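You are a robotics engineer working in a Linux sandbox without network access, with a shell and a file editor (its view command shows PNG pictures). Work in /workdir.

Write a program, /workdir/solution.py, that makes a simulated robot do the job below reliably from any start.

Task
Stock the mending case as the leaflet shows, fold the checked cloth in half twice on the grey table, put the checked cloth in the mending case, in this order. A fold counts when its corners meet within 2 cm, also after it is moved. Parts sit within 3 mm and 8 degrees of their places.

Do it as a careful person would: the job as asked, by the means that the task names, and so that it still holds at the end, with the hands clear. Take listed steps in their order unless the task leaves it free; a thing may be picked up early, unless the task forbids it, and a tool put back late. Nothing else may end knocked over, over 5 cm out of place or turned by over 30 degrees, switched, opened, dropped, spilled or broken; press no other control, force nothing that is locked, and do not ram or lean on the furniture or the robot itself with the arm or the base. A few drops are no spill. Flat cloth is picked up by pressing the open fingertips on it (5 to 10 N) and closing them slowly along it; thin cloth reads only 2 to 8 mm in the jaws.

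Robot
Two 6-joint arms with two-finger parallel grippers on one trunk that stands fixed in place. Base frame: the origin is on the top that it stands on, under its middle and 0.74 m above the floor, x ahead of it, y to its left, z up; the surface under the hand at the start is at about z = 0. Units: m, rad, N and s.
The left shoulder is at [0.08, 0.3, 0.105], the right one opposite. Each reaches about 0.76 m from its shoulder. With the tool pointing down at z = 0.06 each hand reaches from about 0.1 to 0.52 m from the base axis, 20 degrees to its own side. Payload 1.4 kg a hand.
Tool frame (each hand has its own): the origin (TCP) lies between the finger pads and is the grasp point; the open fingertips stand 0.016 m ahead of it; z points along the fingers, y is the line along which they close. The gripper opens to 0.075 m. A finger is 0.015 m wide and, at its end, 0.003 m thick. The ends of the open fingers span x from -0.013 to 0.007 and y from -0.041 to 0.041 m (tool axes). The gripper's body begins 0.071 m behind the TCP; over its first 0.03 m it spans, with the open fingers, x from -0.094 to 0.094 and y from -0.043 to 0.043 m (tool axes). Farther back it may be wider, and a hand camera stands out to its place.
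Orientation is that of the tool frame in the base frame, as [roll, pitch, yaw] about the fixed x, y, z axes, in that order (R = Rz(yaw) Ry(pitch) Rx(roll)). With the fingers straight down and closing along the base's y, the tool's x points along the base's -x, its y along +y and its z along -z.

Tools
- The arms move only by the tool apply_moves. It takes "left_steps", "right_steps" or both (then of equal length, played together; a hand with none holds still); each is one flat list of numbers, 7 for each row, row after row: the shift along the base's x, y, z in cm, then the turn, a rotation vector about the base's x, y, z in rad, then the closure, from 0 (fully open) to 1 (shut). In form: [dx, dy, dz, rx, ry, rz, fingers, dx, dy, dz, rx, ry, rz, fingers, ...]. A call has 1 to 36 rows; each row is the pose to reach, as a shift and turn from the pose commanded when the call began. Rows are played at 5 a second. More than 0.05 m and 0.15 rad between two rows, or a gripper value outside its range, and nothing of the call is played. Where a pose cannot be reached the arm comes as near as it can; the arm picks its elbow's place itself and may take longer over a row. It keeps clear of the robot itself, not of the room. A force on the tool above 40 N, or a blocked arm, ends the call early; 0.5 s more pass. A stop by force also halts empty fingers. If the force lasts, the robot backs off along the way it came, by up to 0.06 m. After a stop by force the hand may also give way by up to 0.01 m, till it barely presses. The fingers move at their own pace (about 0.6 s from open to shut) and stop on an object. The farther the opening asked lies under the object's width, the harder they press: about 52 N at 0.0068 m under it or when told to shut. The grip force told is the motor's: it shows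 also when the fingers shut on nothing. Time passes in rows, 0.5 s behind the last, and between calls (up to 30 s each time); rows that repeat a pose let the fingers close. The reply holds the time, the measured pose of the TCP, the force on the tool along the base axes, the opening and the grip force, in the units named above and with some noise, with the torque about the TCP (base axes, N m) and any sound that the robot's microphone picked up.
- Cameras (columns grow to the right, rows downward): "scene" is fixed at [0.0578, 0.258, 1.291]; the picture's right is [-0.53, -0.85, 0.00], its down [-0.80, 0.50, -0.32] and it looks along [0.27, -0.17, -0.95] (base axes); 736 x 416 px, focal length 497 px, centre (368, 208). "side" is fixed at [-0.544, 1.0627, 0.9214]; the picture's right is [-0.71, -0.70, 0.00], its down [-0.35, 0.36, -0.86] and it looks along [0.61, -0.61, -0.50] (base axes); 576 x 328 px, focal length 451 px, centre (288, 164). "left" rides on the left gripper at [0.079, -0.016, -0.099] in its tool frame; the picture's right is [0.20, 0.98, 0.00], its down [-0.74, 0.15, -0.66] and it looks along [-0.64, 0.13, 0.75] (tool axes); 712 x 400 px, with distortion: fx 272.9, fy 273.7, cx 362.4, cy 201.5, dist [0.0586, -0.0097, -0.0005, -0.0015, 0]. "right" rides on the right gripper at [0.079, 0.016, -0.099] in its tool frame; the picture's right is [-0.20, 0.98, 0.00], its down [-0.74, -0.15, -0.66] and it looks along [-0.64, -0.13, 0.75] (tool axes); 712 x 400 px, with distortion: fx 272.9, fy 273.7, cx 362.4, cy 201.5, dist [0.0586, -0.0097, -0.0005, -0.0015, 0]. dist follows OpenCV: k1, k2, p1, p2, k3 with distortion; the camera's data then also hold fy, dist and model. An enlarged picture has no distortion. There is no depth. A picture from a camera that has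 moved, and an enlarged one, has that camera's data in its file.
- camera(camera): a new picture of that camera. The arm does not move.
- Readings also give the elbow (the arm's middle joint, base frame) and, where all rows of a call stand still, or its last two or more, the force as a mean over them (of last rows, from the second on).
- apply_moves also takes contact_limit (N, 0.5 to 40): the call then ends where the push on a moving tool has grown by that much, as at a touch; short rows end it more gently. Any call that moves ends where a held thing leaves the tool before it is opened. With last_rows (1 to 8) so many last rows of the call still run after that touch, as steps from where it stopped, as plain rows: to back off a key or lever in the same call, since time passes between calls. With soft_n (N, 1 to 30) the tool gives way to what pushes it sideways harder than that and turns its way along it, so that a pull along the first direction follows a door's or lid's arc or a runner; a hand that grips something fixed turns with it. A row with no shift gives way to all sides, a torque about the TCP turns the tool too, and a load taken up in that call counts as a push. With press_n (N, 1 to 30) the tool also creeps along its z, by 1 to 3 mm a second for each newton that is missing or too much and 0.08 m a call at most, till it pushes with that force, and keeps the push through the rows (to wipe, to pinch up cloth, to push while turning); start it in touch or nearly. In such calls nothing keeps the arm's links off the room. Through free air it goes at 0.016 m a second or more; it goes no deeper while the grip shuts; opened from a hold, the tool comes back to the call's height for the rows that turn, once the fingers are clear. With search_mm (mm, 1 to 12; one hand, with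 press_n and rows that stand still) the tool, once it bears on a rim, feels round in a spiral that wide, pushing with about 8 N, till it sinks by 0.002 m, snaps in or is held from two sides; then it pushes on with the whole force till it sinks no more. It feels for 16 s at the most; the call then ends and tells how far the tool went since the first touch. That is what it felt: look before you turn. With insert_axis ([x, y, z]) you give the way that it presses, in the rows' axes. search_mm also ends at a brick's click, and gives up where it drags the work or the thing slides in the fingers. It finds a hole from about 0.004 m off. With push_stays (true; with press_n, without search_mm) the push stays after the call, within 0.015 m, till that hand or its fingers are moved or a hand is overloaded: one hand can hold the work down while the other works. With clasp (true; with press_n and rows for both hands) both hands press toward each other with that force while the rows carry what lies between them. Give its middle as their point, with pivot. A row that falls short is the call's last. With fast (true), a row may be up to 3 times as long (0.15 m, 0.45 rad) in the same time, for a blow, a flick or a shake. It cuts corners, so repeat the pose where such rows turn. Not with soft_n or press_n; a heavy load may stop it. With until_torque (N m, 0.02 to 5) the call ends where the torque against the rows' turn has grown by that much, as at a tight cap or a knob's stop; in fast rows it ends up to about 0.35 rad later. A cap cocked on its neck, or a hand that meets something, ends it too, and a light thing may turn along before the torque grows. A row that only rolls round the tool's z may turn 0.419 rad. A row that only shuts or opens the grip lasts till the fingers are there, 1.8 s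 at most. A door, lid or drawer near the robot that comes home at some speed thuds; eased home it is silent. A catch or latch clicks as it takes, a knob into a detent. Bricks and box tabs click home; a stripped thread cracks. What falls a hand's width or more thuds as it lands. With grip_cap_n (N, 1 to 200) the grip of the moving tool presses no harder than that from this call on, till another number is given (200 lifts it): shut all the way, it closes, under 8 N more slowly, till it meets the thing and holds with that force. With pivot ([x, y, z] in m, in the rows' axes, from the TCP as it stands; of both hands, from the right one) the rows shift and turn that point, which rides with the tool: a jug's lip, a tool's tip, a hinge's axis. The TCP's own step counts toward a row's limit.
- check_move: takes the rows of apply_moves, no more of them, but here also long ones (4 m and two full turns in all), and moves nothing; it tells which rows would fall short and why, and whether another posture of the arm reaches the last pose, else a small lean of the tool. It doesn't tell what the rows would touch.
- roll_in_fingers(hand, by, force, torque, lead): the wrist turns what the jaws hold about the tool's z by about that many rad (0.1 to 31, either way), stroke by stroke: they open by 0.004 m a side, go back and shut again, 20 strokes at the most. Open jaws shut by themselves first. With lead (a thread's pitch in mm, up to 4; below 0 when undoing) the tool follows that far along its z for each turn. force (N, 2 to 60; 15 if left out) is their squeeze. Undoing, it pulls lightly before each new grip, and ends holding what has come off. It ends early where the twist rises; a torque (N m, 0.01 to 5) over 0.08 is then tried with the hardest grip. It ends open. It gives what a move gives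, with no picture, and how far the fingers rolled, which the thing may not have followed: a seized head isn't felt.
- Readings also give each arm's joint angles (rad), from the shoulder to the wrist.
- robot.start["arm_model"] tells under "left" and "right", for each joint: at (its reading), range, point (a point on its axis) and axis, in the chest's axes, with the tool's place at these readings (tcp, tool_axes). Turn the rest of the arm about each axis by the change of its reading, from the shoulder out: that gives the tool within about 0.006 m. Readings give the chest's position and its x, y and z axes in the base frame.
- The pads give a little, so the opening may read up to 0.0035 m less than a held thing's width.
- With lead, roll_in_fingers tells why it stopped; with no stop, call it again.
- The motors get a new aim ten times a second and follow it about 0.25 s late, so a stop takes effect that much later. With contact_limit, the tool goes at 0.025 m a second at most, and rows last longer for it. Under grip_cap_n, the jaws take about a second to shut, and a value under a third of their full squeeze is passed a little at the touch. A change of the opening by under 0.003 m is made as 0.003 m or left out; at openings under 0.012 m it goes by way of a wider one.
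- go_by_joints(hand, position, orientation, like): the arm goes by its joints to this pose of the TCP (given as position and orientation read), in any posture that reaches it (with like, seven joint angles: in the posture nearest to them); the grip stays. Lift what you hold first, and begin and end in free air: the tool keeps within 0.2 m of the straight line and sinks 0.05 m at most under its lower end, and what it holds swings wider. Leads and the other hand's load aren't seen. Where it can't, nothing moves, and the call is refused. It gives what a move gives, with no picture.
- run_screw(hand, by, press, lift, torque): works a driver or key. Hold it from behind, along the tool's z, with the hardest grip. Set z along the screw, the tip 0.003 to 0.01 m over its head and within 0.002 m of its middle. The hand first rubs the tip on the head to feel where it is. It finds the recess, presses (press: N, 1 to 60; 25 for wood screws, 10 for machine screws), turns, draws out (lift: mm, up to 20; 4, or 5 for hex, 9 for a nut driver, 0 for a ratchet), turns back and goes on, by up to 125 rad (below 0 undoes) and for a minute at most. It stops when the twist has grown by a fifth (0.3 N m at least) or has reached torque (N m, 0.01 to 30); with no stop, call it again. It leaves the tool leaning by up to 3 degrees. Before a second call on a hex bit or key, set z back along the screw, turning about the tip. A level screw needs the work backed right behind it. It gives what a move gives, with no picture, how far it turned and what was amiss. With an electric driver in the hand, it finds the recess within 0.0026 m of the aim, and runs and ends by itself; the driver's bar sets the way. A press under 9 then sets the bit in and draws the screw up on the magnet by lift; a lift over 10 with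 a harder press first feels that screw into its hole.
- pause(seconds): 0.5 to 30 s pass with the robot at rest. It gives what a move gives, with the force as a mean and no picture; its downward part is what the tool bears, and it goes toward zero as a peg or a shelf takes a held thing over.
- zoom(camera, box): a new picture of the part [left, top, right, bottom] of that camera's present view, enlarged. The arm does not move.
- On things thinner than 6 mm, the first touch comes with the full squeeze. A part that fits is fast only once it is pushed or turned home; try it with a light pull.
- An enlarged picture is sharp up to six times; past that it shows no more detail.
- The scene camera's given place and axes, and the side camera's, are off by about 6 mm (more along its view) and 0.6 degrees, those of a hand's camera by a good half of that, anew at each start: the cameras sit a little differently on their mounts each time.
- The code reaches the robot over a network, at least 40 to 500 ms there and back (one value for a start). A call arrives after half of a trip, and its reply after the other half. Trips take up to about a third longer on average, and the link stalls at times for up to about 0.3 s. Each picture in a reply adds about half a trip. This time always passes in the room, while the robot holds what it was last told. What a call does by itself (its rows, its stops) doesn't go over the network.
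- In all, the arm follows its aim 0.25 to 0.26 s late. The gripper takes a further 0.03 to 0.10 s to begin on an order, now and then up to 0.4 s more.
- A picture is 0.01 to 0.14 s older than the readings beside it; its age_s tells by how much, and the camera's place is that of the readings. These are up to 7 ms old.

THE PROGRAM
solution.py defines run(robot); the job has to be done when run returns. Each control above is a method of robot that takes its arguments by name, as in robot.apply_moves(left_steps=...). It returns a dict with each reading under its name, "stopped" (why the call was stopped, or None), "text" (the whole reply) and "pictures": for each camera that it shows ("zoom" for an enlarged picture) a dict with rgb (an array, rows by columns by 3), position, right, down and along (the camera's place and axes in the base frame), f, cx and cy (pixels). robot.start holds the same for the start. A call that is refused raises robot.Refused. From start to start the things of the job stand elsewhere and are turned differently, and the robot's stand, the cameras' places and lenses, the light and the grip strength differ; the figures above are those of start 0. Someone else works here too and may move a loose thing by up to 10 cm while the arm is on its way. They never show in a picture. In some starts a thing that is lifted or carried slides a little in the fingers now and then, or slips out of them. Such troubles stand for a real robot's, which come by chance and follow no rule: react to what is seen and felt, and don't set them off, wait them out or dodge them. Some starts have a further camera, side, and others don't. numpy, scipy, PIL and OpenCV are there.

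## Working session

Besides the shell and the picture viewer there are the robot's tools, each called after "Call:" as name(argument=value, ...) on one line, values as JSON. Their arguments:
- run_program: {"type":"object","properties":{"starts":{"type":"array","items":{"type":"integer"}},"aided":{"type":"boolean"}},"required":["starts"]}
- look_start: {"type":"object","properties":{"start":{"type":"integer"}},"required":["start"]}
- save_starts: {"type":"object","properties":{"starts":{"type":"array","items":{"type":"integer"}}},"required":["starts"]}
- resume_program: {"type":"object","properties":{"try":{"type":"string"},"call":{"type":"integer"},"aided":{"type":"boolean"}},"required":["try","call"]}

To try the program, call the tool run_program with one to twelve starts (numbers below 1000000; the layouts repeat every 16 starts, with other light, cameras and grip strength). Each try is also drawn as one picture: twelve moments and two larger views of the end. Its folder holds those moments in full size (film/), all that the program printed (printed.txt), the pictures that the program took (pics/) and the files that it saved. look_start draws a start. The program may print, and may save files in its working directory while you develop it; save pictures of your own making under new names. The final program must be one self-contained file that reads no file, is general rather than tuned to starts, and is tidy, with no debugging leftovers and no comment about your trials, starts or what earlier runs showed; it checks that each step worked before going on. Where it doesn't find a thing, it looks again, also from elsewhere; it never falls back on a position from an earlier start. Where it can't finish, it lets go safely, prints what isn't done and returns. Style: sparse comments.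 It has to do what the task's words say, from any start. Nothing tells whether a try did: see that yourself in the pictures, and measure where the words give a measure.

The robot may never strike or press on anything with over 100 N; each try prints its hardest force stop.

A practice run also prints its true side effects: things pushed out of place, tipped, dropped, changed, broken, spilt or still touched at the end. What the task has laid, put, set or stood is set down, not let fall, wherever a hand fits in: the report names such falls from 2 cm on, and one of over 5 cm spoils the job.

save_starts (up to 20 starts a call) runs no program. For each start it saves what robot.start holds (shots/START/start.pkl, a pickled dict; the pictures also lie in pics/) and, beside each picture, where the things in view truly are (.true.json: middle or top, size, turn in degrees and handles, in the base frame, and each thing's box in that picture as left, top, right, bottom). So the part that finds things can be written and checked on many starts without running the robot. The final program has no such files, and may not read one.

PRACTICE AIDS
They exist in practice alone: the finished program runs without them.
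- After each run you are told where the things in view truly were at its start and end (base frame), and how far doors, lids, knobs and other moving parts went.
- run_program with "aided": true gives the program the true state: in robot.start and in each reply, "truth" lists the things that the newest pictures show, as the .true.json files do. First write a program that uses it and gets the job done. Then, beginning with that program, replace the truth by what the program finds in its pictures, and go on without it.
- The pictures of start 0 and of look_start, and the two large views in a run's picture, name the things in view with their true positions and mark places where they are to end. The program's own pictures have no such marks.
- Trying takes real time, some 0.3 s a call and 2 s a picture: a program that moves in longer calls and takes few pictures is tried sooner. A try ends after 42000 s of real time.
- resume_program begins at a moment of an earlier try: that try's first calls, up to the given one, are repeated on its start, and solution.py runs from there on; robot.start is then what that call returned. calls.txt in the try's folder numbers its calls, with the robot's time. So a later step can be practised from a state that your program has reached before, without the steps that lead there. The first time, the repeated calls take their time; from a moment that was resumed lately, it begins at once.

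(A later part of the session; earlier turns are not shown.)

```bash
cd /workdir && grep -n "stand_aside\|follow_case" src/*.py && cat > e.py <<'E'
from ed import *
sub('5_robot.py',"""        joints = np.array([[swing, *posture, 0, 0] for swing in span(1.8, .15) for posture in
                           ((-.5, .15, -.6), (-.9, .35, -.45), (-.3, -.3, -.7), (.1, .1, -.9))])
""","""        joints = np.array([[swing, *posture, 0, 0] for swing in span(1.8, .15) for posture in RESTS])
""")
sub('5_robot.py',"""

def picture_frame""","""
RESTS = ((-.5, .15, -.6), (-.9, .35, -.45), (-.3, -.3, -.7), (.1, .1, -.9), (.5, -.7, -.4), (.8, -1, -.3))


def picture_frame""")
between('5_robot.py','def learn_room(rig):','    from_scene = fit_case','''def sight_case(rig):
    """The overview that shows the case best, and the case's rough frame in it."""
    sightings = []
    for sideways in (-.25, 0, -.45, .25):
        area = grid(np.linspace(.18, .55, 8), sideways + span(.24, .04), [0])
        for _ in range(2):
            rig.stand_aside(area)
            overview = rig.look()
            case, likeness = find_case(overview)
            area = apply(case, grid([-.03, 0, .03, .06, .17, .29], span(.12, .03), [0]))
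            if likeness > .55 and overview.shows(overview.project(area)).mean() > .9:
                return overview, case
            sightings.append((likeness, overview, case))
    likeness, *best = max(sightings, key=lambda sighting: sighting[0])
    if likeness < .42:
        raise Trouble('the mending case was not found')
    return best


def learn_room(rig):
    """Find table, leaflet and case, and calibrate the scene camera and both arms on the case."""
    room = rig.room
    hands = np.array([place(arm.tool) for arm in rig.arms])

    def find_furniture(view):
        (room.table, _), (leaflet, merit) = find_table(view, hands), find_leaflet(view)
        room.leaflet = leaflet if merit > .35 else None
        dev('table', place(room.table), 'leaflet', place(leaflet), merit)  #D

    find_furniture(rig.look())
    overview, room.case = sight_case(rig)
''')
sub('5_robot.py',"""    with suppress(Trouble):
        for arm in rig.arms:
            arm.stand_aside(area)
    view = rig.look(area + .8""","""    rig.stand_aside(area)
    view = rig.look(area + .8""")
sub('5_robot.py','''    def look(self, points=None):
        """A view from the scene''','''    def stand_aside(self, points):
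        for arm in self.arms:
            with suppress(Trouble):
                arm.stand_aside(points)

    def look(self, points=None):
        """A view from the scene''')
E
python3 e.py; sed -n 1,12p src/5_robot.py; cat mock.py | head -60
```

```text
src/5_robot.py:280:    def stand_aside(self, points):
src/5_robot.py:447:            arm.stand_aside(area)
src/5_robot.py:461:    rig.left.stand_aside(grid(np.linspace(.1, .55, 8), np.linspace(-.4, .35, 12), [0]))
src/5_robot.py:470:def follow_case(rig):
src/5_robot.py:476:            arm.stand_aside(area)
src/6_stock.py:66:            arm.stand_aside(sample)
src/6_stock.py:389:                    follow_case(self.rig)
src/7_cloth.py:373:        right.stand_aside(self.corners[right] + grid(span(.12, .04), span(.12, .04), [0]))
src/7_cloth.py:409:                    arm.stand_aside(area)
src/7_cloth.py:485:                        arm.stand_aside(apply(motions[::4], self.sheet.points(.05)).reshape(-1, 3))
src/7_cloth.py:559:        rig.left.stand_aside(grid(np.linspace(.1, .55, 8), np.linspace(-.4, .2, 12), [0]))
src/7_cloth.py:584:            follow_case(self.rig)


# --------------------------------------------------------------- the robot

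PLAY = np.array([.003, .0015, .0015, .005, .005, .005])
STIFFNESS = np.array([80, 80, 80, 10, 10, 10])
QUIVER = np.array([.004, .012, -.011, .011, .005, 0])
BULK = np.array([[-.005, 0, -.012, .045], [-.04, 0, -.065, .065], [-.044, 0, -.13, .04],
                 [.03, 0, -.11, .025], [.088, 0, -.11, .035]])

RESTS = ((-.5, .15, -.6), (-.9, .35, -.45), (-.3, -.3, -.7), (.1, .1, -.9), (.5, -.7, -.4), (.8, -1, -.3))

"""mock.py starts...: dry-run the built solution.py's cloth main with ideal kinematics and vision"""
import sys,pickle,os,types,numpy as np
src=open('/workdir/solution.py').read()
for n in map(int,sys.argv[1:]):
    M=types.ModuleType('sol'); sys.modules['sol']=M; G=M.__dict__; exec(compile(src,'solution.py','exec'),G)
    start=pickle.load(open(f'/workdir/shots/{n}/start.pkl','rb')); os.makedirs('/tmp/mock',exist_ok=True); os.chdir('/tmp/mock')
    R=G['Rotation']; pose=G['pose']
    class Robot:
        class Refused(Exception): pass
        def __init__(s):
            s.start=start; s.r={k:v for k,v in start.items() if k!='pictures'}; s.r['text']=''; s.r['stopped']=None
        def apply_moves(s,**k):
            for h in ('left','right'):
                if h+'_steps' in k:
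                    rows=np.array(k[h+'_steps']).reshape(-1,7); d=np.diff(np.vstack([np.zeros(7),rows]),axis=0)
                    assert len(rows)<=36 and np.isfinite(rows).all()
                    if np.linalg.norm(d[:,:3],axis=1).max()>5 or np.linalg.norm(d[:,3:6],axis=1).max()>.15: raise s.Refused('row too long')
                    l=rows[-1]; s.r[h+'_position']=np.array(s.r[h+'_position'])+l[:3]/100
                    s.r[h+'_orientation']=(R.from_rotvec(l[3:6])*R.from_euler('xyz',s.r[h+'_orientation'])).as_euler('xyz'); s.r[h+'_finger_gap']=max(.075*(1-l[6]),.003)
            s.r['clock']+=len(rows)/5+.8; return dict(s.r)
        def check_move(s,**k): return dict(text='')
        def pause(s,**k): return dict(s.r)
        def camera(s,**k): return dict(s.r)
        def go_by_joints(s,**k): return dict(s.r)
    G['Arm'].look=lambda s,p=None:None; G['Rig'].look=lambda s,p=None:None
    G['find_corner']=lambda v,g,*a,**k:g; G['dev_now']=lambda *a:None; G['save_state']=lambda *a:None; G['true_corners']=lambda r:None
    def tc(r):
        fr=sys._getframe(1)
        if fr.f_code.co_name not in('trial','loc'): return None
        while 'f' not in fr.f_locals: fr=fr.f_back
        return fr.f_locals['f'].sheet.frame[:3,3]+[-.083,-.083,0]+np.random.rand(4,3)*.01
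    G['true_corners']=tc
    def fs(views,room,d):
        f=sys._getframe(1).f_locals['self']
        return f.sheet or G['Sheet'](pose(G['apply'](room.case,[.1,.36,0]),G['rot'](.2*G['Z'])),[.34,.34],.93)
    G['find_sheet']=fs; G['fit_checks']=lambda v,c,s,r:(1,c[:3,3],c[:3,:2].T); G['margin']=lambda *a:np.random.rand()*.025; G['cloth_evidence']=lambda v,p:-np.ones(len(p))
    G["follow_case"]=lambda r:None
    G['run'](Robot()); print('==',n); os.system("grep -v '^[0-9]* [0-9]*s    ' log.txt | grep -E 'TIGHT|CRASH|slide|END|TROUBLE' | cut -c1-210")
```

```bash
cd /workdir && cat src/7_cloth.py
```

```text
# -------------------------------------------------------- seeing the cloth

CLOTH, LAYER = .333, .00105


def cloth_evidence(views, points, doubt=.2):
    """Above zero where the views show blue at the points, below zero where they show none."""
    points, evidence = points + 2 * LAYER * Z, 0
    for view in views:
        pixels, weight = view.project(points), view.eye[2] / ((points - view.eye) ** 2).sum(-1)
        evidence = evidence + weight * (lookup(view.blueness, pixels) - doubt) * view.shows(pixels)
    return evidence


class Sheet:
    """The rectangle round the cloth, and the share of it that the cloth fills."""

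    def __init__(self, frame, size, filled=1.):
        self.frame, self.size, self.filled = frame, np.array(size), filled
    def __repr__(self): return f'sheet {np.round(place(self.frame)[:2] * 1000)} {heading(self.frame[:3, 0]):.2f} {np.round(self.size * 1000)} {self.filled:.2f}'  #D

    def folds(self, play=.04, filled=.78):
        """How often the cloth is folded in half; None if its outline fits no such folds."""
        halved = self.size < .75 * CLOTH
        return halved.sum() if self.filled > filled and (abs(self.size - CLOTH / (1 + halved)) < play).all() else None

    def points(self, spare=0.):
        return apply(self.frame, grid(*[np.linspace(-half, half, 12) for half in self.size / 2 + spare], [0]))

    def edges(self):
        """For each edge: a frame in its middle with x inward, and the cloth's length and width from there."""
        return [(self.frame @ pose(0 * Z, rot(i * PI / 2 * Z)) @ pose(-self.size[i % 2] / 2 * X), *np.roll(self.size, i))
                for i in range(4)]

    def corners(self):
        return [edge @ pose(-width / 2 * Y) for edge, _, width in self.edges()]

    def facing(self, direction):
        """The same rectangle with its x axis as near to the direction as can be."""
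        edge, *size = max(self.edges(), key=lambda each: each[0][:3, 0] @ direction)
        return Sheet(pose(place(self.frame), edge), size, self.filled)

    def arc(self, drift, turn):
        """Closely spaced motions that drift and turn the cloth evenly; the drift turns along with the cloth."""
        middle = place(self.frame)
        shares = np.pad(np.linspace(0, 1, int((norm(drift) + .11 * abs(turn)) / .011) + 2), 2, 'edge')
        chords = (shares * np.sinc(shares * turn / 2 / PI))[:, None] * (rot(np.outer(shares * turn / 2, Z)) @ drift)
        return pose(middle + chords, rot(np.outer(shares * turn, Z))) @ pose(-middle)

    def tows(self, drift, turn):
        """Spots by which to tow the cloth so that friction turns it as asked, each with the drift that fits it."""
        middle = place(self.frame)
        rests, spots = (self.points(spare) - middle for spare in (-.01, -.035))
        drifts = drift + grid(span(.24, .01), span(.24, .01), [0])
        drags = unit(drifts[:, None] + turn * np.cross(Z, rests))
        force, moment = drags.mean(1), np.cross(rests, drags)[..., 2:].mean(1)
        off_line = abs(force @ np.cross(Z, spots).T - moment) / (norm(force)[:, None] + 1e-6)
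        misfit = norm(drifts - drift)[:, None] + 5 * off_line + .2 * abs(unit(force) @ spots.T - .04)
        return zip(misfit.min(0), middle + spots, drifts[misfit.argmin(0)])


def find_sheet(views, room, direction):
    step = .0015
    along_x, along_y = span(TABLE_HALF[0], step), span(TABLE_HALF[1], step)
    points = room.grounded(apply(room.table, grid(along_x, along_y, [0]))).reshape(len(along_x), -1, 3)
    blue = (cloth_evidence(views, points) > 0).astype(np.uint8)
    blue[blue > 0] = body_distance(points[blue > 0] + .01 * Z) > .01
    blue = cv2.morphologyEx(blue, cv2.MORPH_OPEN, np.ones((3, 3)))
    blue = cv2.morphologyEx(blue, cv2.MORPH_CLOSE, cv2.getStructuringElement(cv2.MORPH_ELLIPSE, (31, 31)))
    _, labels, stats, _ = cv2.connectedComponentsWithStats(blue)
    areas = np.r_[0, stats[1:, cv2.CC_STAT_AREA]] * step ** 2
    if areas.max() < .004:
        return None
    middle, size, degrees = cv2.minAreaRect(points[labels == areas.argmax(), :2].astype(np.float32))
    return Sheet(planar(np.array([*middle, np.radians(degrees)])), size, areas.max() / np.prod(size)).facing(direction)


def find_corner(views, guess, along, across, reach=.03):
    """The corner near the guess from which the cloth extends along and across; None if there is none."""
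    for outside, inside, step, turns in ((reach + .02, reach + .04, .002, span(.24, .06)), (.032, .06, .0008, span(.15, .025))):
        steps = np.arange(-outside, inside, step)
        fits = []
        for turn in turns:
            axes = np.array([along, across]) @ rot(turn * Z).T
            evidence = cloth_evidence(views, guess + grid(steps, steps) @ axes, .08).reshape(len(steps), -1) * step ** 2
            sums = evidence[::-1, ::-1].cumsum(0).cumsum(1)[::-1, ::-1]
            offset = steps[[*np.unravel_index(sums.argmax(), sums.shape)]] - step / 2
            fits.append((sums.max() - evidence.clip(0).sum(), (evidence > 0).sum() * step ** 2, offset, axes))
        _, area, offset, (along, across) = max(fits, key=lambda fit: fit[0])
        if area < .0004 or offset.min() < .006 - outside:
            return None
        guess = guess + offset @ [along, across]
    return guess


# ----------------------------------------------------------------- folding

PINCH_FORCE, PEAK_FORCE, PIN_FORCE = 9, 18, 3.5
T = {}  #D


def squeeze(rig, poses, opening, shut=.001, cap=200):
    """Shut the fingers slowly while the hands take the poses given for each opening."""
    openings = np.r_[np.linspace(opening, .012, 10)[1:], np.full(8, shut)]
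    for _ in range(4):
        try:
            return rig.play({arm: ([posed(max(each, .01)) for each in openings], openings)
                             for arm, posed in poses.items()}, grip_cap_n=cap)
        except Stopped as stop:
            # Cloth that gives way between the fingers is reported as a lost hold.
            if 'left the tool' not in str(stop):
                raise
            openings = openings[openings <= max(shut, *(arm.gap for arm in poses))]


class Fold:
    """Both hands pinch up the far end of the cloth and bring it onto the other end."""

    def __init__(self, rig, sheet):
        self.rig, self.arms = rig, rig.arms
        edge, _, width = min(sheet.edges(), key=lambda each: each[0][0, 0])
        self.onward = edge[:3, 0]
        self.corners = {arm: place(edge) - width / 2 * self.inward(arm) for arm in self.arms}
        self.insets, self.splays = dict(zip(self.arms, self.INSETS)), dict(zip(self.arms, self.SPLAYS))

    def inward(self, arm):
        return np.cross(Z, self.onward) * (1 if arm is self.rig.left else -1)

    def tool(self, arm, onward, height, tilt=0., opening=0.):
        """The pose with the rear fingertip at this place from the hand's corner; a tilt points the fingers back."""
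        turn = rot(tilt * np.cross(Z, self.onward))
        matrix = turn @ hand_down(heading(self.inward(arm)), self.splays[arm])
        point = self.corners[arm] + self.insets[arm] * self.inward(arm) + onward * self.onward
        return at_tip(point + (height + .006 * abs(matrix[2, 0])) * Z + opening / 2 * turn @ self.onward, matrix)

    def go(self, *stops, arms=None, step=.012, opening=None):
        self.rig.carry({arm: [self.tool(arm, *stop) for stop in stops] for arm in arms or self.arms}, step, opening)

    def see_corners(self, arms, toward, reach=.03):
        overview = self.rig.look(np.vstack([corner + grid([-.1, .1], [-.1, .1], [0]) for corner in self.corners.values()]))
        for arm in arms:
            corner = find_corner([arm.look(), overview], self.corners[arm], toward * self.onward, self.inward(arm), reach)
            dev_corner(arm, corner)  #D
            if corner is None:
                raise Trouble('a corner of the cloth is not where it should be')
            self.corners[arm] = corner

    def spacing(self):
        return norm(self.corners[self.rig.left] - self.corners[self.rig.right])

    def square_up(self, middle):
        spacing, self.onward = self.spacing() + self.STRETCH, -X
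        self.corners = {arm: middle - spacing / 2 * self.inward(arm) for arm in self.arms}

    def within_reach(self):
        """Splay the hands as far as they need to reach their corners; returns whether that is enough."""
        for arm in self.arms:
            while not arm.reaches(np.array([self.tool(arm, -.016, height) for height in (-.01, .02)]), .08).all():
                self.splays[arm] += .04
                if self.splays[arm] > .82:
                    return False
        return True

    def take_up(self):
        arms = self.arms
        for arm in arms:
            arm.set_opening(.04)
            arm.travel(*arm.leaning([shifted(self.tool(arm, .05, .05), -.07 * (self.LAYERS - 1) * self.inward(arm))]))
        for attempt in range(4):
            self.pinch(arms, attempt)
            dev('GAP', *[arm.gap * 1000 for arm in self.arms])  #D
            arms = self.missed()
            if not arms:
                return
        raise Trouble('the fingers did not catch the cloth')

    def missed(self):
        return [arm for arm in self.arms if arm.gap < 1.2 * LAYER]

    def pinch(self, arms, attempt):
        """Gather the edge between one fingertip on the cloth and one that sweeps in from beside it."""
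        depths = dict(zip(self.arms, np.add(self.DEPTHS, .002 * attempt)))
        opening = max(depths.values()) + .008

        def tool(arm, height, gap):
            if self.LAYERS == 1:
                return self.tool(arm, depths[arm] - opening, height, -.03, gap)
            return self.tool(arm, depths[arm], height, -.0022 / max(gap, .025), -gap)

        def pressed(arm, gap):
            return arm.pressing(shifted(tool(arm, 0, gap), self.LEAD * self.onward), PINCH_FORCE, self.PUSH * self.onward)

        for arm in arms:
            arm.set_opening(opening)
        self.rig.carry({arm: [tool(arm, .04, opening)] for arm in arms})
        self.see_corners(arms, 1)
        self.within_reach()
        for arm in arms:
            arm.settle(tool(arm, .002 + .005 * self.LAYERS, opening))
        self.rig.play({arm: ([arm.pressing(tool(arm, 0, opening), PINCH_FORCE * share) for share in (0, .3, .6, 1, 1)], None)
                       for arm in arms})
        dev_now(self.rig, 'pressed'); dev_look(arms)  #D
        self.rig.play({arm: ([pressed(arm, opening)], None) for arm in arms})
        dev_now(self.rig, 'loaded')  #D
        squeeze(self.rig, {arm: partial(pressed, arm) for arm in arms}, opening)
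        dev_now(self.rig, 'shut'); dev_look(arms)  #D
        self.rig.carry({arm: [shifted(arm.tool, height * Z) for height in (0, .012)] for arm in arms}, .006)

    def settle(self, *stop):
        for arm in self.arms:
            arm.settle(self.tool(arm, *stop), .008)

    def pin_and_open(self, onward, toward, opening, arms):
        """Hold the cloth down with one finger while the other one opens, a little higher, onward or back."""
        openings = np.r_[0, 0, np.linspace(0, opening, 7)]
        forces = np.minimum(2 * np.arange(9), PIN_FORCE)
        self.rig.play({arm: ([arm.pressing(self.tool(arm, onward + min(toward, 0) * gap, 0, -.07 * toward, gap), force)
                              for gap, force in zip(openings, forces)], openings) for arm in arms})
        self.rig.carry({arm: [shifted(arm.tool, height * Z) for height in (.006, .05)] for arm in arms}, .008)
        dev_now(self.rig, 'open')  #D

    def stroke(self, onward, toward, length):
        self.go(*[(onward - .012, .05, -.08 * toward)] * 3, opening=0)
        self.go((onward - .012, .014, -.08 * toward), (onward, .008, -.08 * toward), step=.008)
        self.pin_and_open(onward, toward, length, self.arms)

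    def leave(self):
        self.rig.carry({arm: [shifted(arm.goal, .02 * Z), shifted(arm.goal, .05 * Z - .06 * self.inward(arm))] for arm in self.arms})
        [arm.look() for arm in self.arms]  #D


class FirstFold(Fold):
    """The cloth is lifted and laid down turned over, so that the crease left by the pinch ends up lying flat."""
    LAYERS, INSETS, DEPTHS, SPLAYS, STRETCH = 1, (.021, .021), (.032, .032), (.15, .15), .011
    LEAD, PUSH = 0, 0
    SHORT, SKEW, ALONG = .016, .019, .009

    def aim_at_other_end(self):
        """Take the corners of the lying end as the goal, as far as the spacing of the held ones allows."""
        (left, right), spacing = self.arms, self.spacing()
        self.see_corners(self.arms, 1, .05)
        dev_held(self.arms); dev_now(self.rig, 'aimed')  #D
        self.corners[right] = self.corners[right] + self.SKEW * self.onward
        across = unit(self.corners[right] - self.corners[left])
        middle = (self.corners[left] + self.corners[right]) / 2 + self.ALONG * across
        self.onward = np.cross(across, Z)
        self.corners = {left: middle - spacing / 2 * across, right: middle + spacing / 2 * across}
        self.within_reach()

    def make(self, beside):
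        self.take_up()
        self.go((.02, .08, .1), (.02, .16, .4))
        self.square_up(beside + [.47, .19, 0])
        self.go((.01, .27, .8), (.01, .34, 1.1), (.01, .34, 1.1))
        dev_now(self.rig, 'hanging'); self.rig.look()  #D
        self.splays = dict(zip(self.arms, self.SPLAYS))
        self.go((.035, .31, 1), (.075, .28, .8), (.2, .16, .3))
        dev_now(self.rig, 'trailing'); dev_look(self.arms)  #D
        self.corners = {arm: corner + .045 * self.onward for arm, corner in self.corners.items()}
        self.go((.115, .12, .1), (.06, .06))
        short = self.SHORT
        self.aim_at_other_end()
        arc = [(short + back, height) for back, height in ((.028, .06), (.011, .032), (.009, .03))]
        self.go(arc[0], arc[1], arc[1])
        self.aim_at_other_end()
        self.go(arc[2], (short + .002, .012))
        self.settle(short, .007)
        dev_now(self.rig, 'down'); dev_look(self.arms)  #D
        gaps = np.array([.008, .02, .035, .05, .05])
        self.rig.play({arm: ([self.tool(arm, short - .85 * gap, .008, 0, gap) for gap in gaps], gaps) for arm in self.arms})
        dev_now(self.rig, 'wide'); dev_look(self.arms)  #D
        self.go((short - .044, .04, 0, .05), step=.008)
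        dev_now(self.rig, 'open'); dev_look(self.arms)  #D
        self.go(*[(short - .007, .04)] * 2, opening=0)
        self.settle(short - .007, .022)
        self.rig.play({arm: ([arm.pressing(self.tool(arm, short - .014 + height / 3, height), force) for height, force in
                              ((.016, 0), (.012, 1), (.008, 2), (.004, 3), (.002, 4), (.002, 4), (.002, 0), (.01, 0))], None) for arm in self.arms})
        dev_now(self.rig, 'flat')  #D
        self.leave()
        return Sheet(pose(np.mean([*self.corners.values()], 0) - CLOTH / 4 * X), [CLOTH / 2, CLOTH])


class SecondFold(Fold):
    """The far end is turned over onto the near one. The right hand has the corners, the left one the first fold."""
    LAYERS, INSETS, DEPTHS, SPLAYS, STRETCH = 2, (.028, .032), (.03, .0285), (.6, .55), .005
< truncated lines 288-330 >
...ght] - before) @ self.onward
            onward -= towed
            dev('NOTE roll', onward * 1000, towed * 1000); dev_now(self.rig, 'pull')  #D
            if onward > self.LANDING - .004:
                break
            onward = min(onward + .02, self.LANDING)
            if towed > .009:
                self.go((-.058, .075, self.TILT), (-.048, .055, self.TILT), (min(onward, -.036), .033, self.TILT))

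    def make(self, beside):
        self.take_up()
        self.go((.05, .08))
        self.square_up(beside + [.28, .16, 0])
        self.splays = dict(zip(self.arms, (.68, .44)))
        dev_now(self.rig, 'lift'); dev_look(self.arms)  #D
        self.go((-.14, .17, .3), (-.18, .17, .5))
        self.go((-.14, .11, .4))
        self.go((-.085, .05, self.TILT))
        dev_now(self.rig, 'low')  #D
        self.track_lying_end(.05)
        self.insets = dict(zip(self.arms, np.add(self.INSETS, [-.003, .003])))
        dev_held(self.arms)  #D
        self.go((-.069, .03, self.TILT))
        self.pull_to_end()
        self.settle(self.LANDING, .01, self.TILT)
        dev_now(self.rig, 'down'); dev_step(self)  #D
        self.stroke_open(self.LANDING)
        self.leave()
        return Sheet(pose(self.corners[self.rig.right] + CLOTH / 4 * (X + Y)), [CLOTH / 2, CLOTH / 2])

    def stroke_open(self, onward):
        """Let go of the pinched ridge, which now lies folded back, and stroke it flat."""
        gaps = np.array([.008, .014, .02, .02])
        self.rig.play({arm: ([self.tool(arm, onward + gap / 2, .01, self.TILT, -gap) for gap in gaps], gaps) for arm in self.arms})
        dev_now(self.rig, 'wide')  #D
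        self.go((onward + .022, .02, self.TILT, -.02), (onward + .035, .05, .2, -.02), step=.006)
        dev_now(self.rig, 'open'); dev_step(self)  #D
        left, right = self.arms
        self.insets = {left: .022, right: .042}
        self.stroke(onward - .02, 1, .066)
        dev_step(self)  #D
        self.leave()
        self.see_corners([right], -1)
        right.stand_aside(self.corners[right] + grid(span(.12, .04), span(.12, .04), [0]))
        self.arms, self.corners[left], self.insets[left], self.splays[left] = [left], self.corners[right], 0, .1
        self.onward = rot(PI / 4 * Z) @ self.onward
        left.travel(self.tool(left, -.07, .05))
        self.stroke(-.058, 1, .072)


TOW_PATH = [(.11, -.015, 0), (0, 0, 0), (-.055, .018, 0), (-.102, -.008, 0), (-.106, -.055, 0), (-.086, -.095, 0)]


def astride(corner, lean, inward, height, gap):
    """The pose over a corner with the inner fingertip at this place and the outer one a little lower."""
    turn = rot(-.003 / max(gap + .003, .024) * Y)
    return corner @ at_tip([inward, 0, height] - gap / 2 * turn @ X, turn @ hand_down(-PI / 2, lean))


class Folder:
    """Folds the cloth and lays it in the case."""

    def __init__(self, rig):
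        self.rig, self.room, self.failures = rig, rig.room, 0
        self.sheet = self.peak = None
        self.beside = max(self.tray[1, 3] + .15, .55 * self.tray[1, 3] + .08) * Y

    @property
    def tray(self):
        return self.room.case @ pose(TRAY_MIDDLE, rot(PI / 2 * Z))

    def survey(self):
        """See all of the cloth, with a hand camera too where the scene camera's sight is blocked."""
        rig = self.rig
        area = self.sheet.points(.04) if self.sheet else self.room.free_spots(.05)
        direction, views = self.sheet.frame[:3, 0] if self.sheet else X, []
        for attempt in range(5):
            if attempt < 2:
                for arm in rig.arms:
                    arm.stand_aside(area)
                views = [rig.look(area + .3 * (area - area.mean(0)))]
            else:
                views += self.look_closer(area[cloth_evidence(views, area) == 0] if self.sheet else area)
            self.sheet = find_sheet(views, self.room, direction)
            area = self.sheet.points(.015) if self.sheet else self.room.free_spots(.05)
            if self.sheet and (cloth_evidence(views, area) == 0).mean() <= .02 * attempt:
                dev_cloth(self.sheet)  #D
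                return self.sheet
        raise Trouble('the cloth was not found')

    def look_closer(self, points):
        for arm in sorted(self.rig.arms, key=lambda arm: norm(points.mean(0) - place(arm.root))):
            tools = arm.viewpoints(points.mean(0), (.24, .42), 1500, .025)
            tools = tools[tools[:, 2, 3] > .1]
            with suppress(Trouble):
                arm.go_to_any(tools[np.argsort(.01 * arm.effort(tools) - arm.sees(tools, points).mean(1))])
                return [arm.look()]
        return []

    def slides(self, goal, turn):
        """Fingertip spots, drift and turn of slides toward the goal, best first. An open cloth needs both hands."""
        rig, sheet, middle = self.rig, self.sheet, place(self.sheet.frame)
        long = sheet.size > .75 * CLOTH
        across = Y if long.all() else sheet.frame[:3, long.argmax()] * np.sign(sheet.frame[1, long.argmax()])
        choices = []
        for part in (turn, .75 * turn, turn / 2, 0):
            drift, left_over = rot(-part / 2 * Z) @ (goal - middle) / np.sinc(part / 2 / PI), .12 * abs(turn - part)
            if long.any():
                lead = .06 * unit(drift)[0] * long.all()
                choices += [(left_over + abs(ahead - lead) / 2, dict(zip(rig.arms, middle + ahead * X + np.outer([.12, -.12], across))),
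                             drift, part) for ahead in span(.06 if long.all() else .03, .03)]
            if not long.all():
                choices += [(left_over + misfit + .01 * norm(spot - place(arm.root)), {arm: spot}, fitting, part)
                            for misfit, spot, fitting in sheet.tows(drift, part) for arm in rig.arms]
        return [choice[1:] for choice in sorted(choices, key=lambda choice: choice[0])]

    def plan_slides(self, goal, turn):
        """The cloth's motions and the hands' ways for the slides that there is room for."""
        def room_round(points):
            return np.minimum(self.room.distance(points), body_distance(points)).min()

        def ways_for(arm, points, turns):
            for twist in (0, .5, -.5, 1, -1):
                yaws = heading(arm.outward(points.mean(0))) + turns - turns.mean() + twist
                way = np.array(arm.leaning(at_tip(points, hand_down(yaws))))
                if arm.clearance(shifted(way, (.01 + points[0, 2]) * Z), 0, alone=True).min() > .012:
                    yield way

        def apart(ways):
            joints = [backward(arm.root, way) for arm, way in zip(self.rig.arms, ways)]
            return min(self.rig.left.apart(*joints).min(), .04) if ways[1:] else .04

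        area, offered = self.sheet.points(-.008) + .012 * Z, []
        for spots, drift, part in self.slides(goal, turn):
            if offered.count(set(spots)) == (2 if self.sheet.folds() else 5):
                continue
            motions = self.sheet.arc(drift, part)
            tracks = {arm: self.room.grounded(apply(motions, [spot])[:, 0]) for arm, spot in spots.items()}
            if any(abs(norm(flat(track - place(arm.root))) - .39).max() > .2 for arm, track in tracks.items()):
                continue
            if room_round(apply(motions, area)) < min(room_round(area) - .005, .005):
                continue
            ways = max(product(*(ways_for(arm, track, heading(motions[:, :3, 0])) for arm, track in tracks.items())),
                       key=apart, default=None)
            if ways and apart(ways) > .02:
                offered.append(set(spots))
                yield motions, dict(zip(spots, ways))

    def slide(self, goal, turn):
        """Slide the cloth along an arc under the fingertips."""
        rig = self.rig
        for motions, ways in self.plan_slides(goal, turn):
            with suppress(Trouble):
                for arm in rig.arms:
                    if arm not in ways:
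                        arm.stand_aside(apply(motions[::4], self.sheet.points(.05)).reshape(-1, 3))
                for arm, way in ways.items():
                    arm.set_opening(0)
                    arm.travel(arm.raised(way[0], .05))
                if rig.allows({arm: [*way, arm.raised(way[-1], .06)] for arm, way in ways.items()}):
                    break
        else:
            raise Trouble('there is no room to slide the cloth')
        rig.carry({arm: [shifted(way[0], .01 * Z)] for arm, way in ways.items()})
        rig.play({arm: ([arm.pressing(tool, min(2 * row, 3)) for row, tool in enumerate(way)], None)
                  for arm, way in ways.items()})
        rig.carry({arm: [shifted(way[-1], .05 * Z)] for arm, way in ways.items()})
        self.sheet.frame = motions[-4] @ self.sheet.frame
        dev('slide', goal, turn, *[arm.side for arm in ways], *[tip(w[[0, -1]])[:, :2].round(2).ravel() for w in ways.values()], 'expect', self.sheet)  #D
        self.survey()

    def arrange(self, goal, yaw, play=.016):
        for attempt in range(7):
            turn = rotvec(pose(goal, rot(yaw * Z)) @ inverse(self.sheet.frame))[2]
            if max(.13 * abs(turn), norm(place(self.sheet.frame) - goal)) < play + .003 * attempt:
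                return
            self.slide(goal, turn)
        raise Trouble('the cloth does not slide')

    def fold(self, kind):
        if kind is FirstFold:
            self.sheet = self.sheet.facing(X)
            self.arrange(self.beside + [.3, .16, 0], 0)
        else:
            self.arrange(self.beside + [.285, .125, 0], -PI / 2)
        fold = kind(self.rig, self.sheet)
        if not fold.within_reach():
            raise Trouble('the cloth is out of reach')
        dev('splays', *fold.splays.values()); save_state(self, self.rig, f'ready{kind.LAYERS}')  #D
        self.sheet = fold.make(self.beside)
        self.survey()

    def fold_twice(self):
        folds = self.survey().folds()
        while folds != 2:
            if folds is None:
                raise Trouble('the cloth does not lie flat and square')
            self.fold((FirstFold, SecondFold)[folds])
            if self.sheet.folds() != folds + 1:
                raise Trouble('a fold did not come out right')
            save_state(self, self.rig, f'fold{folds + 1}')  #D
            folds += 1

    def pinch_peak(self, arm, depth):
        """Take hold of the corner where both folds meet. Returns its frame, with x along the diagonal."""
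        peak = min(self.sheet.corners(), key=lambda corner: norm(place(corner) - self.peak)) @ pose(0 * Z, rot(PI / 4 * Z))
        peak[:3, 3], opening = self.room.grounded(place(peak)), depth + .008
        leans = np.arange(0, .9, .02)
        tools = astride(peak, leans, depth, .025, opening)
        lean = leans[(arm.reaches(tools, .08) + np.minimum(arm.clearance(tools, opening), .015)).argmax()]
        arm.set_opening(opening)
        arm.travel(*arm.leaning([astride(peak, lean, depth, .05, opening)]))
        arm.settle(astride(peak, lean, depth, .025, opening))
        arm.look()  #D
        arm.follow([arm.pressing(astride(peak, lean, depth, height, opening), share * PEAK_FORCE)
                    for height, share in ((.014, 0), (.008, 0), (.004, .3), (.004, .7), (.004, 1), (.004, 1))])
        squeeze(self.rig, {arm: lambda gap: arm.pressing(
            astride(peak, lean, depth + min(opening - gap, .01), .004, gap), PEAK_FORCE)}, opening, 0, 25)
        arm.look(); dev_cloth('shut')  #D
        with suppress(Stopped):
            self.rig.carry({arm: [shifted(arm.tool, height * Z) for height in (0, .035)]})
        dev('GAP', arm.gap * 1000); arm.look(); dev_cloth('lifted')  #D
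        if arm.gap < .7 * LAYER:
            raise Trouble('the fingers did not catch the folded cloth')
        return peak

    def draw_in(self, depth):
        """Tow the cloth over the side wall of the case, and swing it round so that it ends square to the tray."""
        rig, arm = self.rig, self.rig.right
        rig.left.stand_aside(grid(np.linspace(.1, .55, 8), np.linspace(-.4, .2, 12), [0]))
        peak = inverse(self.tray) @ self.pinch_peak(arm, depth)
        trailing, way = apply(peak, .15 * X), []
        for stop in [stop for stop in TOW_PATH[:-3] if stop[0] < peak[0, 3]] + TOW_PATH[-3:]:
            for spot in np.linspace(place(peak), stop, int(norm(stop - place(peak)) / .011) + 2)[1:]:
                peak = pose(spot, rot(heading(trailing - spot) * Z))
                trailing = apply(peak, .15 * X)
                way.append(self.tray @ peak @ at_tip([.04, 0, .043], hand_down(-PI / 2)))
        try:
            rig.carry({arm: way + [shifted(way[-1], self.tray[:3, :3] @ [.002, .012, -.03])]})
        finally:
            self.peak = tip(arm.tool)
        arm.look(); dev_cloth('laid'); dev('GAP', arm.gap * 1000)  #D
        arm.follow([shifted(arm.goal, gap / 4 * Z) for gap in (.012, .02, .03)], [.012, .02, .03])
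        arm.withdraw()
        self.sheet.frame = self.tray

    def overhang(self):
        square = Sheet(inverse(self.tray) @ self.sheet.frame, [CLOTH / 2] * 2)
        return abs(square.points()[:, :2]).max() - (CASE_SIDE - WALL)

    def stow(self):
        if self.failures:
            self.survey()
        if self.peak is None:
            follow_case(self.rig)
            self.arrange(flat(apply(self.tray, [.275, .02, 0])), -PI / 2, .025)
            self.peak = place(self.sheet.frame) + CLOTH / 4 * (X - Y)
            save_state(self, self.rig, 'slid')  #D
        if self.overhang() > .05:
            self.draw_in(.045 + .004 * self.failures)
            self.survey()
        for _ in range(3):
            dev('NOTE overhang', self.overhang() * 1000)  #D
            if self.overhang() < .004:
                return
            self.slide(flat(place(self.tray)), PI / 4 - (heading(self.sheet.frame[:3, 0]) + PI / 4) % (PI / 2))
        if self.overhang() > .01:
            raise Trouble('the cloth does not lie inside the case')

    def recover(self):
        """Lower what the hands hold, open them and lift them clear."""
        for arm in self.rig.arms:
            arm.retake_aim()
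        holding = [arm for arm in self.rig.arms if arm.opening < .002 and arm.gap > .7 * LAYER]
        if holding:
            with suppress(*SETBACKS):
                self.rig.carry({arm: [shifted(arm.goal, min(.02 - tip(arm.goal)[2], 0) * Z)] for arm in holding})
        for arm in self.rig.arms:
            if arm in holding or tip(arm.tool)[2] < .04:
                with suppress(*SETBACKS):
                    arm.set_opening(max(arm.gap, .03))
                    arm.withdraw()

    def persist(self, step):
        for self.failures in range(5):
            try:
                return step()
            except SETBACKS as trouble:
                dev('TROUBLE', trouble, [(x.name, x.lineno) for x in traceback.extract_tb(trouble.__traceback__)])  #D
                reason = trouble
                self.recover()
        raise reason
```

```bash
cd /workdir && python3 - <<'E'
from ed import *
sub('5_robot.py',"""[.088, 0, -.11, .035]])

RESTS""","""[.088, 0, -.11, .035]])
RESTS""")
E
cat > t98.py <<'E'
"""t98.py: how much of the case stand_aside can uncover"""
from devlib import *
import devlib; devlib.VERB=0
from multiprocessing import Pool
def go(self,tools): self.read_pose=self.aim=tools[0]
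Arm.go_to_any=go
def one(i):
    out=[]
    for n in (4,6):
        devlib.RESTS=RESTS0[:n]
        rig=shot_rig(i); v=rig.look(); tab,case,leaf=layout(i)
        rig.room.table=pose(tab); rig.room.leaflet=find_leaflet(v)[0]
        area=case+grid([-.03, 0, .03, .06, .17, .29], span(.12, .03), [0])
        rig.stand_aside(area); v=rig.look(); out.append(v.shows(v.project(area)).mean())
    return i,*out,*v.eye,*rig.right.joints[:2]
RESTS0=RESTS
with Pool(2) as p: R=np.array(p.map(one,[int(a) for a in sys.argv[1:]] or SHOTS))
print(R[(R[:,1:3]<.97).any(1)].round(2))
E
python3 t98.py
```

```text
[[  1.     0.81   1.    -0.14  -0.25   1.26   1.65   0.81]
 [  6.     0.7    0.98  -0.44   1.15   0.94  -0.45  -0.3 ]
 [  7.     0.94   1.    -0.15  -0.27   1.29   1.65   0.81]
 [ 21.     0.89   1.    -0.08   0.85   0.98  -0.45  -0.3 ]
 [ 31.     0.93   1.    -0.37   0.78   0.84  -0.45  -0.3 ]
 [ 33.     0.78   1.    -0.14  -0.21   1.26   1.65   0.81]
 [125.     0.91   1.    -0.14   0.18   1.28   1.65   0.81]
 [157.     0.96   1.    -0.08   0.17   1.3    1.65   0.81]
 [205.     0.96   1.    -0.11   0.22   1.28   1.65   0.81]
 [322.     0.87   1.    -0.32  -0.21   1.58   1.65   0.81]
 [407.     0.93   1.    -0.13  -0.19   1.3    1.65   0.81]
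 [429.     0.94   0.94  -0.1   -0.01   0.62  -1.5   -0.3 ]
 [430.     0.72   0.89  -0.56   1.19   0.7   -0.45  -0.3 ]
 [433.     0.72   1.    -0.15  -0.24   1.25   1.65   0.81]
 [437.     0.72   1.    -0.17   0.86   0.92  -0.45  -0.3 ]
 [443.     0.96   1.    -0.16   0.09   1.27   1.65   0.81]
 [453.     0.83   1.    -0.37   0.86   0.75  -0.45  -0.3 ]
 [462.     0.91   1.    -0.39   0.79   0.76  -0.45  -0.3 ]
 [466.     0.93   0.93  -0.1   -0.01   0.62  -1.8    0.1 ]
 [471.     0.93   1.    -0.19  -0.29   1.28   1.65   0.81]
 [481.     0.69   1.    -0.16  -0.21   1.25   1.65   0.81]
 [482.     0.85   1.    -0.29  -0.19   1.59   1.65   0.81]
 [494.     0.8    1.    -0.28   0.83   0.82  -0.45  -0.3 ]
 [497.     0.8    1.    -0.12  -0.23   1.26   1.65   0.81]]
```

```bash
cd /workdir && tail -32 runs/165_start326/log.txt | cut -c1-220; python3 f13.py 165 v; for s in 320 321 323 325 326 327 328 329 330 331; do echo $s; ./lg 165_start$s "TROUBLE|PECKS|LOST|ASIDE" | cut -c1-200; done
```

```text
647 924s  slide [0.4195 0.1342 0.    ] -1.6471 left [0.32 0.22 0.49 0.15] expect sheet [437. 131.] -1.51 [173. 176.] 0.93
649 929s     move l 17  [458.4 427.2 168.2] F [3.8, 1.0, 1.7] gap 0.0 41.9
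650 929s     view 215 scene survey
650 929s  cloth sheet [438. 131.] -1.52 [173. 176.] 0.93 | @357,206 3:-4,6,-2 2:2,3,-11 1:-1,-4,-12 | max 14 0.024 0.28
650 929s  STATE slid
652 932s     move l 10  [365.8 589.2 165.6] F [1.4, 1.3, 0.8] gap 0.0 42.1
653 933s     move r 4  [ 331.5 -490.2  439. ] F [0.3, 0.8, -1.7] gap 0.0527 0.1
655 937s     move r 14  [ 571.6 -224.9  261.4] F [1.2, -0.5, 0.2] gap 0.0527 0.0
656 940s     move r 13  [512.7  52.4  67.9] F [-4.0, -3.3, -1.6] gap 0.0527 0.1
657 943s     move r 12  [511.3  54.   33.2] F [1.7, 1.8, 0.3] gap 0.0527 0.1
658 943s     view 216 right pinch_peak
659 946s     move r 7  [507.7  53.3  12.4] F [-2.9, -0.8, 16.2] gap 0.0527 0.1
660 950s     move r 17 {'grip_cap_n': 25} [493.7  66.   13.6] F [1.8, 0.2, 18.4] gap 0.0045 24.6
661 950s     view 217 right pinch_peak
661 950s  cloth shut | @363,202 3:-3,6,-2 2:0,4,-11 1:-4,-3,-12 | max 13 0.023 0.26
662 954s     move r 14  [493.4  65.2  52.9] F [-1.1, -0.9, 0.4] gap 0.003 22.0
662 954s  GAP 3.0
663 954s     view 218 right pinch_peak
663 954s  cloth lifted | @366,202 3:-3,6,-2 2:-1,5,-11 1:-4,-3,-12 | max 13 0.051 0.25
664 958s     move r 18  [444.3   9.7  64. ] F [3.7, 2.7, 1.4] gap 0.003 22.0
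665 963s     move r 18  [ 426.  -161.3   59.3] F [6.0, 3.7, 1.5] gap 0.003 22.2
666 967s     move r 18  [ 497.8 -194.7   37.5] F [-1.1, 0.1, 0.3] gap 0.003 21.6
667 967s     view 219 right draw_in
667 967s  cloth laid | @390,-51 3:-2,5,-5 2:1,2,-8 1:-4,-4,-8 | max 9 0.04 0.23
667 967s  GAP 3.0
668 969s     move r 3  [ 497.8 -194.5   43.8] F [1.4, -0.4, 1.6] gap 0.03 0.0
669 971s     move r 7  [ 495.9 -194.2   88.7] F [6.0, 0.8, 2.2] gap 0.03 0.1
671 975s     move r 18  [ 353.5 -447.7  440.5] F [0.9, -0.4, 3.2] gap 0.03 0.0
672 975s     view 220 scene survey
672 975s  cloth sheet [ 454. -138.] 1.39 [160. 173.] 0.91 | @390,-51 3:-2,6,-5 2:1,3,-8 1:-4,-4,-8 | max 10 0.041 0.25
672 975s  NOTE overhang 0.7452
672 975s  END []
165_start322 no fold
165_start324 no fold
165/320 -8,2,7 0,-5,10 -5,3,0 M15 | -6,1,7 -2,-4,9 -4,5,0 M13 |
165/321 8,4,12 2,2,12 -2,-2,0 M16 | 14,0,11 2,2,13 -4,0,1 M19 |
165/323 -14,10,10 -9,2,12 -3,-2,0 M21 | -5,13,14 -8,7,14 -4,1,0 M22 |
165/325 -12,-4,10 -4,-2,8 -4,2,0 M18 | -6,-5,11 -6,0,8 -2,4,0 M14 |
165/326 0,0,12 -6,-4,10 -4,2,0 M14 | 0,2,8 -6,0,3 -4,2,0 M10 |
165/327 4,4,12 0,0,10 -2,0,0 M13 | 12,6,10 2,4,12 -4,2,0 M18 |
165/328 0,-6,7 -19,-2,13 -4,0,1 M27 | 0,0,10 -16,9,15 -4,1,0 M27 |
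165/329 6,-2,13 -8,-2,10 -6,0,0 M17 | 8,-6,14 -6,-3,10 -6,2,0 M20 |
165/330 6,0,12 -1,-2,9 -3,0,1 M14 | 8,-4,12 -2,-3,10 -4,2,0 M17 |
165/331 2,4,12 2,0,10 -2,-2,0 M14 | 6,5,12 2,2,10 -2,2,0 M14 |
10 mean [-0.8  1.1 10.7] [-4.4 -1.5 10.6] [-3.5  0.   0.5] sd [7.3 4.4 2.1] [6.1 2.2 1.5] [1.2 1.5 0.3] M 13 14 14 14 15 16 17 18 21 27
10 mean [ 2.8  1.1 11. ] [-3.8  1.2 10.4] [-3.5  2.1  0.3] sd [7.  5.4 2.2] [5.7 4.1 3.2] [1.  1.3 0.3] M 10 13 14 14 17 18 19 20 22 27
soft fail 0.36, with shift (-2, 1) 0.34
320
115 155s PECKS pin pot 2
133 173s LOST tape measure[478.3 -472.7 0. ][0. 0. 1.]0.92
133 173s TROUBLE tape measure Trouble('it is no longer where it was') [('pick', 1607), ('sight', 1599)]
179 233s PECKS tape measure 2
215 276s PECKS thimble 1
250 317s PECKS needle tube 1
296 372s PECKS teal 2
332 414s PECKS orange 1
368 456s PECKS pink 1
405 504s PECKS grey 2
438 541s PECKS brown 1
321
117 182s PECKS pin pot 1
155 236s PECKS tape measure 1
193 289s PECKS thimble 1
229 339s PECKS needle tube 1
265 388s PECKS teal 1
305 444s PECKS orange 1
342 499s PECKS pink 1
375 545s PECKS grey 1
415 609s PECKS brown 1
323
119 175s PECKS pin pot 2
159 229s PECKS tape measure 2
199 285s PECKS thimble 1
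239 336s PECKS needle tube 1
277 385s PECKS teal 1
313 432s PECKS orange 1
351 483s PECKS pink 1
387 531s PECKS grey 1
423 578s PECKS brown 1
325
118 171s PECKS pin pot 1
154 216s PECKS tape measure 1
190 257s PECKS thimble 1
226 302s PECKS needle tube 1
266 353s PECKS teal 2
302 398s PECKS orange 1
338 443s PECKS pink 1
374 487s PECKS grey 1
410 531s PECKS brown 1
326
112 168s PECKS pin pot 1
150 216s PECKS tape measure 1
188 270s PECKS thimble 1
227 319s PECKS needle tube 1
263 364s PECKS teal 1
303 421s PECKS orange 1
339 470s PECKS pink 1
375 516s PECKS grey 1
412 565s PECKS brown 2
327
117 225s PECKS pin pot 1
160 304s PECKS tape measure 2
198 370s PECKS thimble 1
236 434s PECKS needle tube 1
286 518s PECKS teal 2
320 577s PECKS orange 1
359 643s PECKS pink 1
397 711s PECKS grey 1
412 735s LOST brown[246. -606.6 0. ][0. 0. 1.]0.73
412 735s TROUBLE brown Trouble('it is no longer where it was') [('pick', 1607), ('sight', 1599)]
447 798s PECKS brown 2
328
112 184s PECKS pin pot 1
152 247s PECKS tape measure 2
190 300s PECKS thimble 1
233 364s PECKS needle tube 2
282 432s PECKS teal 2
315 483s PECKS orange 1
353 542s PECKS pink 2
390 598s PECKS grey 2
428 651s PECKS brown 1
557 872s TROUBLE the right arm fell short [('persist', 2444), ('fold_twice', 2355), ('fold', 2342), ('arrange', 2334), ('slide', 2324), ('carry', 1321), ('play', 1312)]
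329
123 185s PECKS pin pot 4
163 239s PECKS tape measure 1
204 295s PECKS thimble 1
240 342s PECKS needle tube 1
276 389s PECKS teal 1
312 438s PECKS orange 1
348 486s PECKS pink 1
386 536s PECKS grey 1
426 591s PECKS brown 2
330
120 228s PECKS pin pot 2
149 276s TROUBLE tape measure Trouble('the right arm cannot get there') [('insert', 1686), ('go_to_any', 1208)]
155 286s ASIDE [0.2733 -0.5134 0. ] lean 0.3944 0.3943
190 353s PECKS tape measure 2
229 415s PECKS thimble 1
272 489s PECKS needle tube 2
308 548s PECKS teal 1
344 607s PECKS orange 1
382 675s PECKS pink 1
418 734s PECKS grey 1
454 791s PECKS brown 1
331
121 182s PECKS pin pot 1
161 234s PECKS tape measure 2
197 281s PECKS thimble 1
240 336s PECKS needle tube 2
279 384s PECKS teal 1
328 453s PECKS orange 2
367 506s PECKS pink 2
402 554s PECKS grey 1
439 602s PECKS brown 2
```

```bash
cd /workdir && cat t80.py | head -30; grep -n "view 21[0-9]\|case moved" runs/165_start326/log.txt | tail -22; python3 t80.py 165_start326 638 650 658 661 667 672
```

```text
import sys
from devlib import *
run=sys.argv[1]; want=[int(x) for x in sys.argv[2:]]
V=runviews(run)
ims=[]
for n in want:
    v=min(V,key=lambda v:abs(v['n']-n)); vv=load(v)
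    im=bgr(vv); im=cv2.resize(im,(560,315)); cv2.putText(im,f"{v['n']} {v['camera']} {v['who'][-1]}",(5,18),0,.55,(0,255,255),1); ims.append(im)
while len(ims)%3: ims.append(0*ims[0])
cv2.imwrite('v/a.png',np.vstack([np.hstack(ims[i:i+3]) for i in range(0,len(ims),3)]))
864:621 878s     view 210 scene see_corners
865:622 878s     view 211 right see_corners
875:633 897s     view 212 left leave
877:636 901s     view 213 scene survey
881:639 906s     view 214 scene follow_case
883:639 906s  NOTE case moved 0.5472
892:650 929s     view 215 scene survey
900:658 943s     view 216 right pinch_peak
903:661 950s     view 217 right pinch_peak
907:663 954s     view 218 right pinch_peak
912:667 967s     view 219 right draw_in
```

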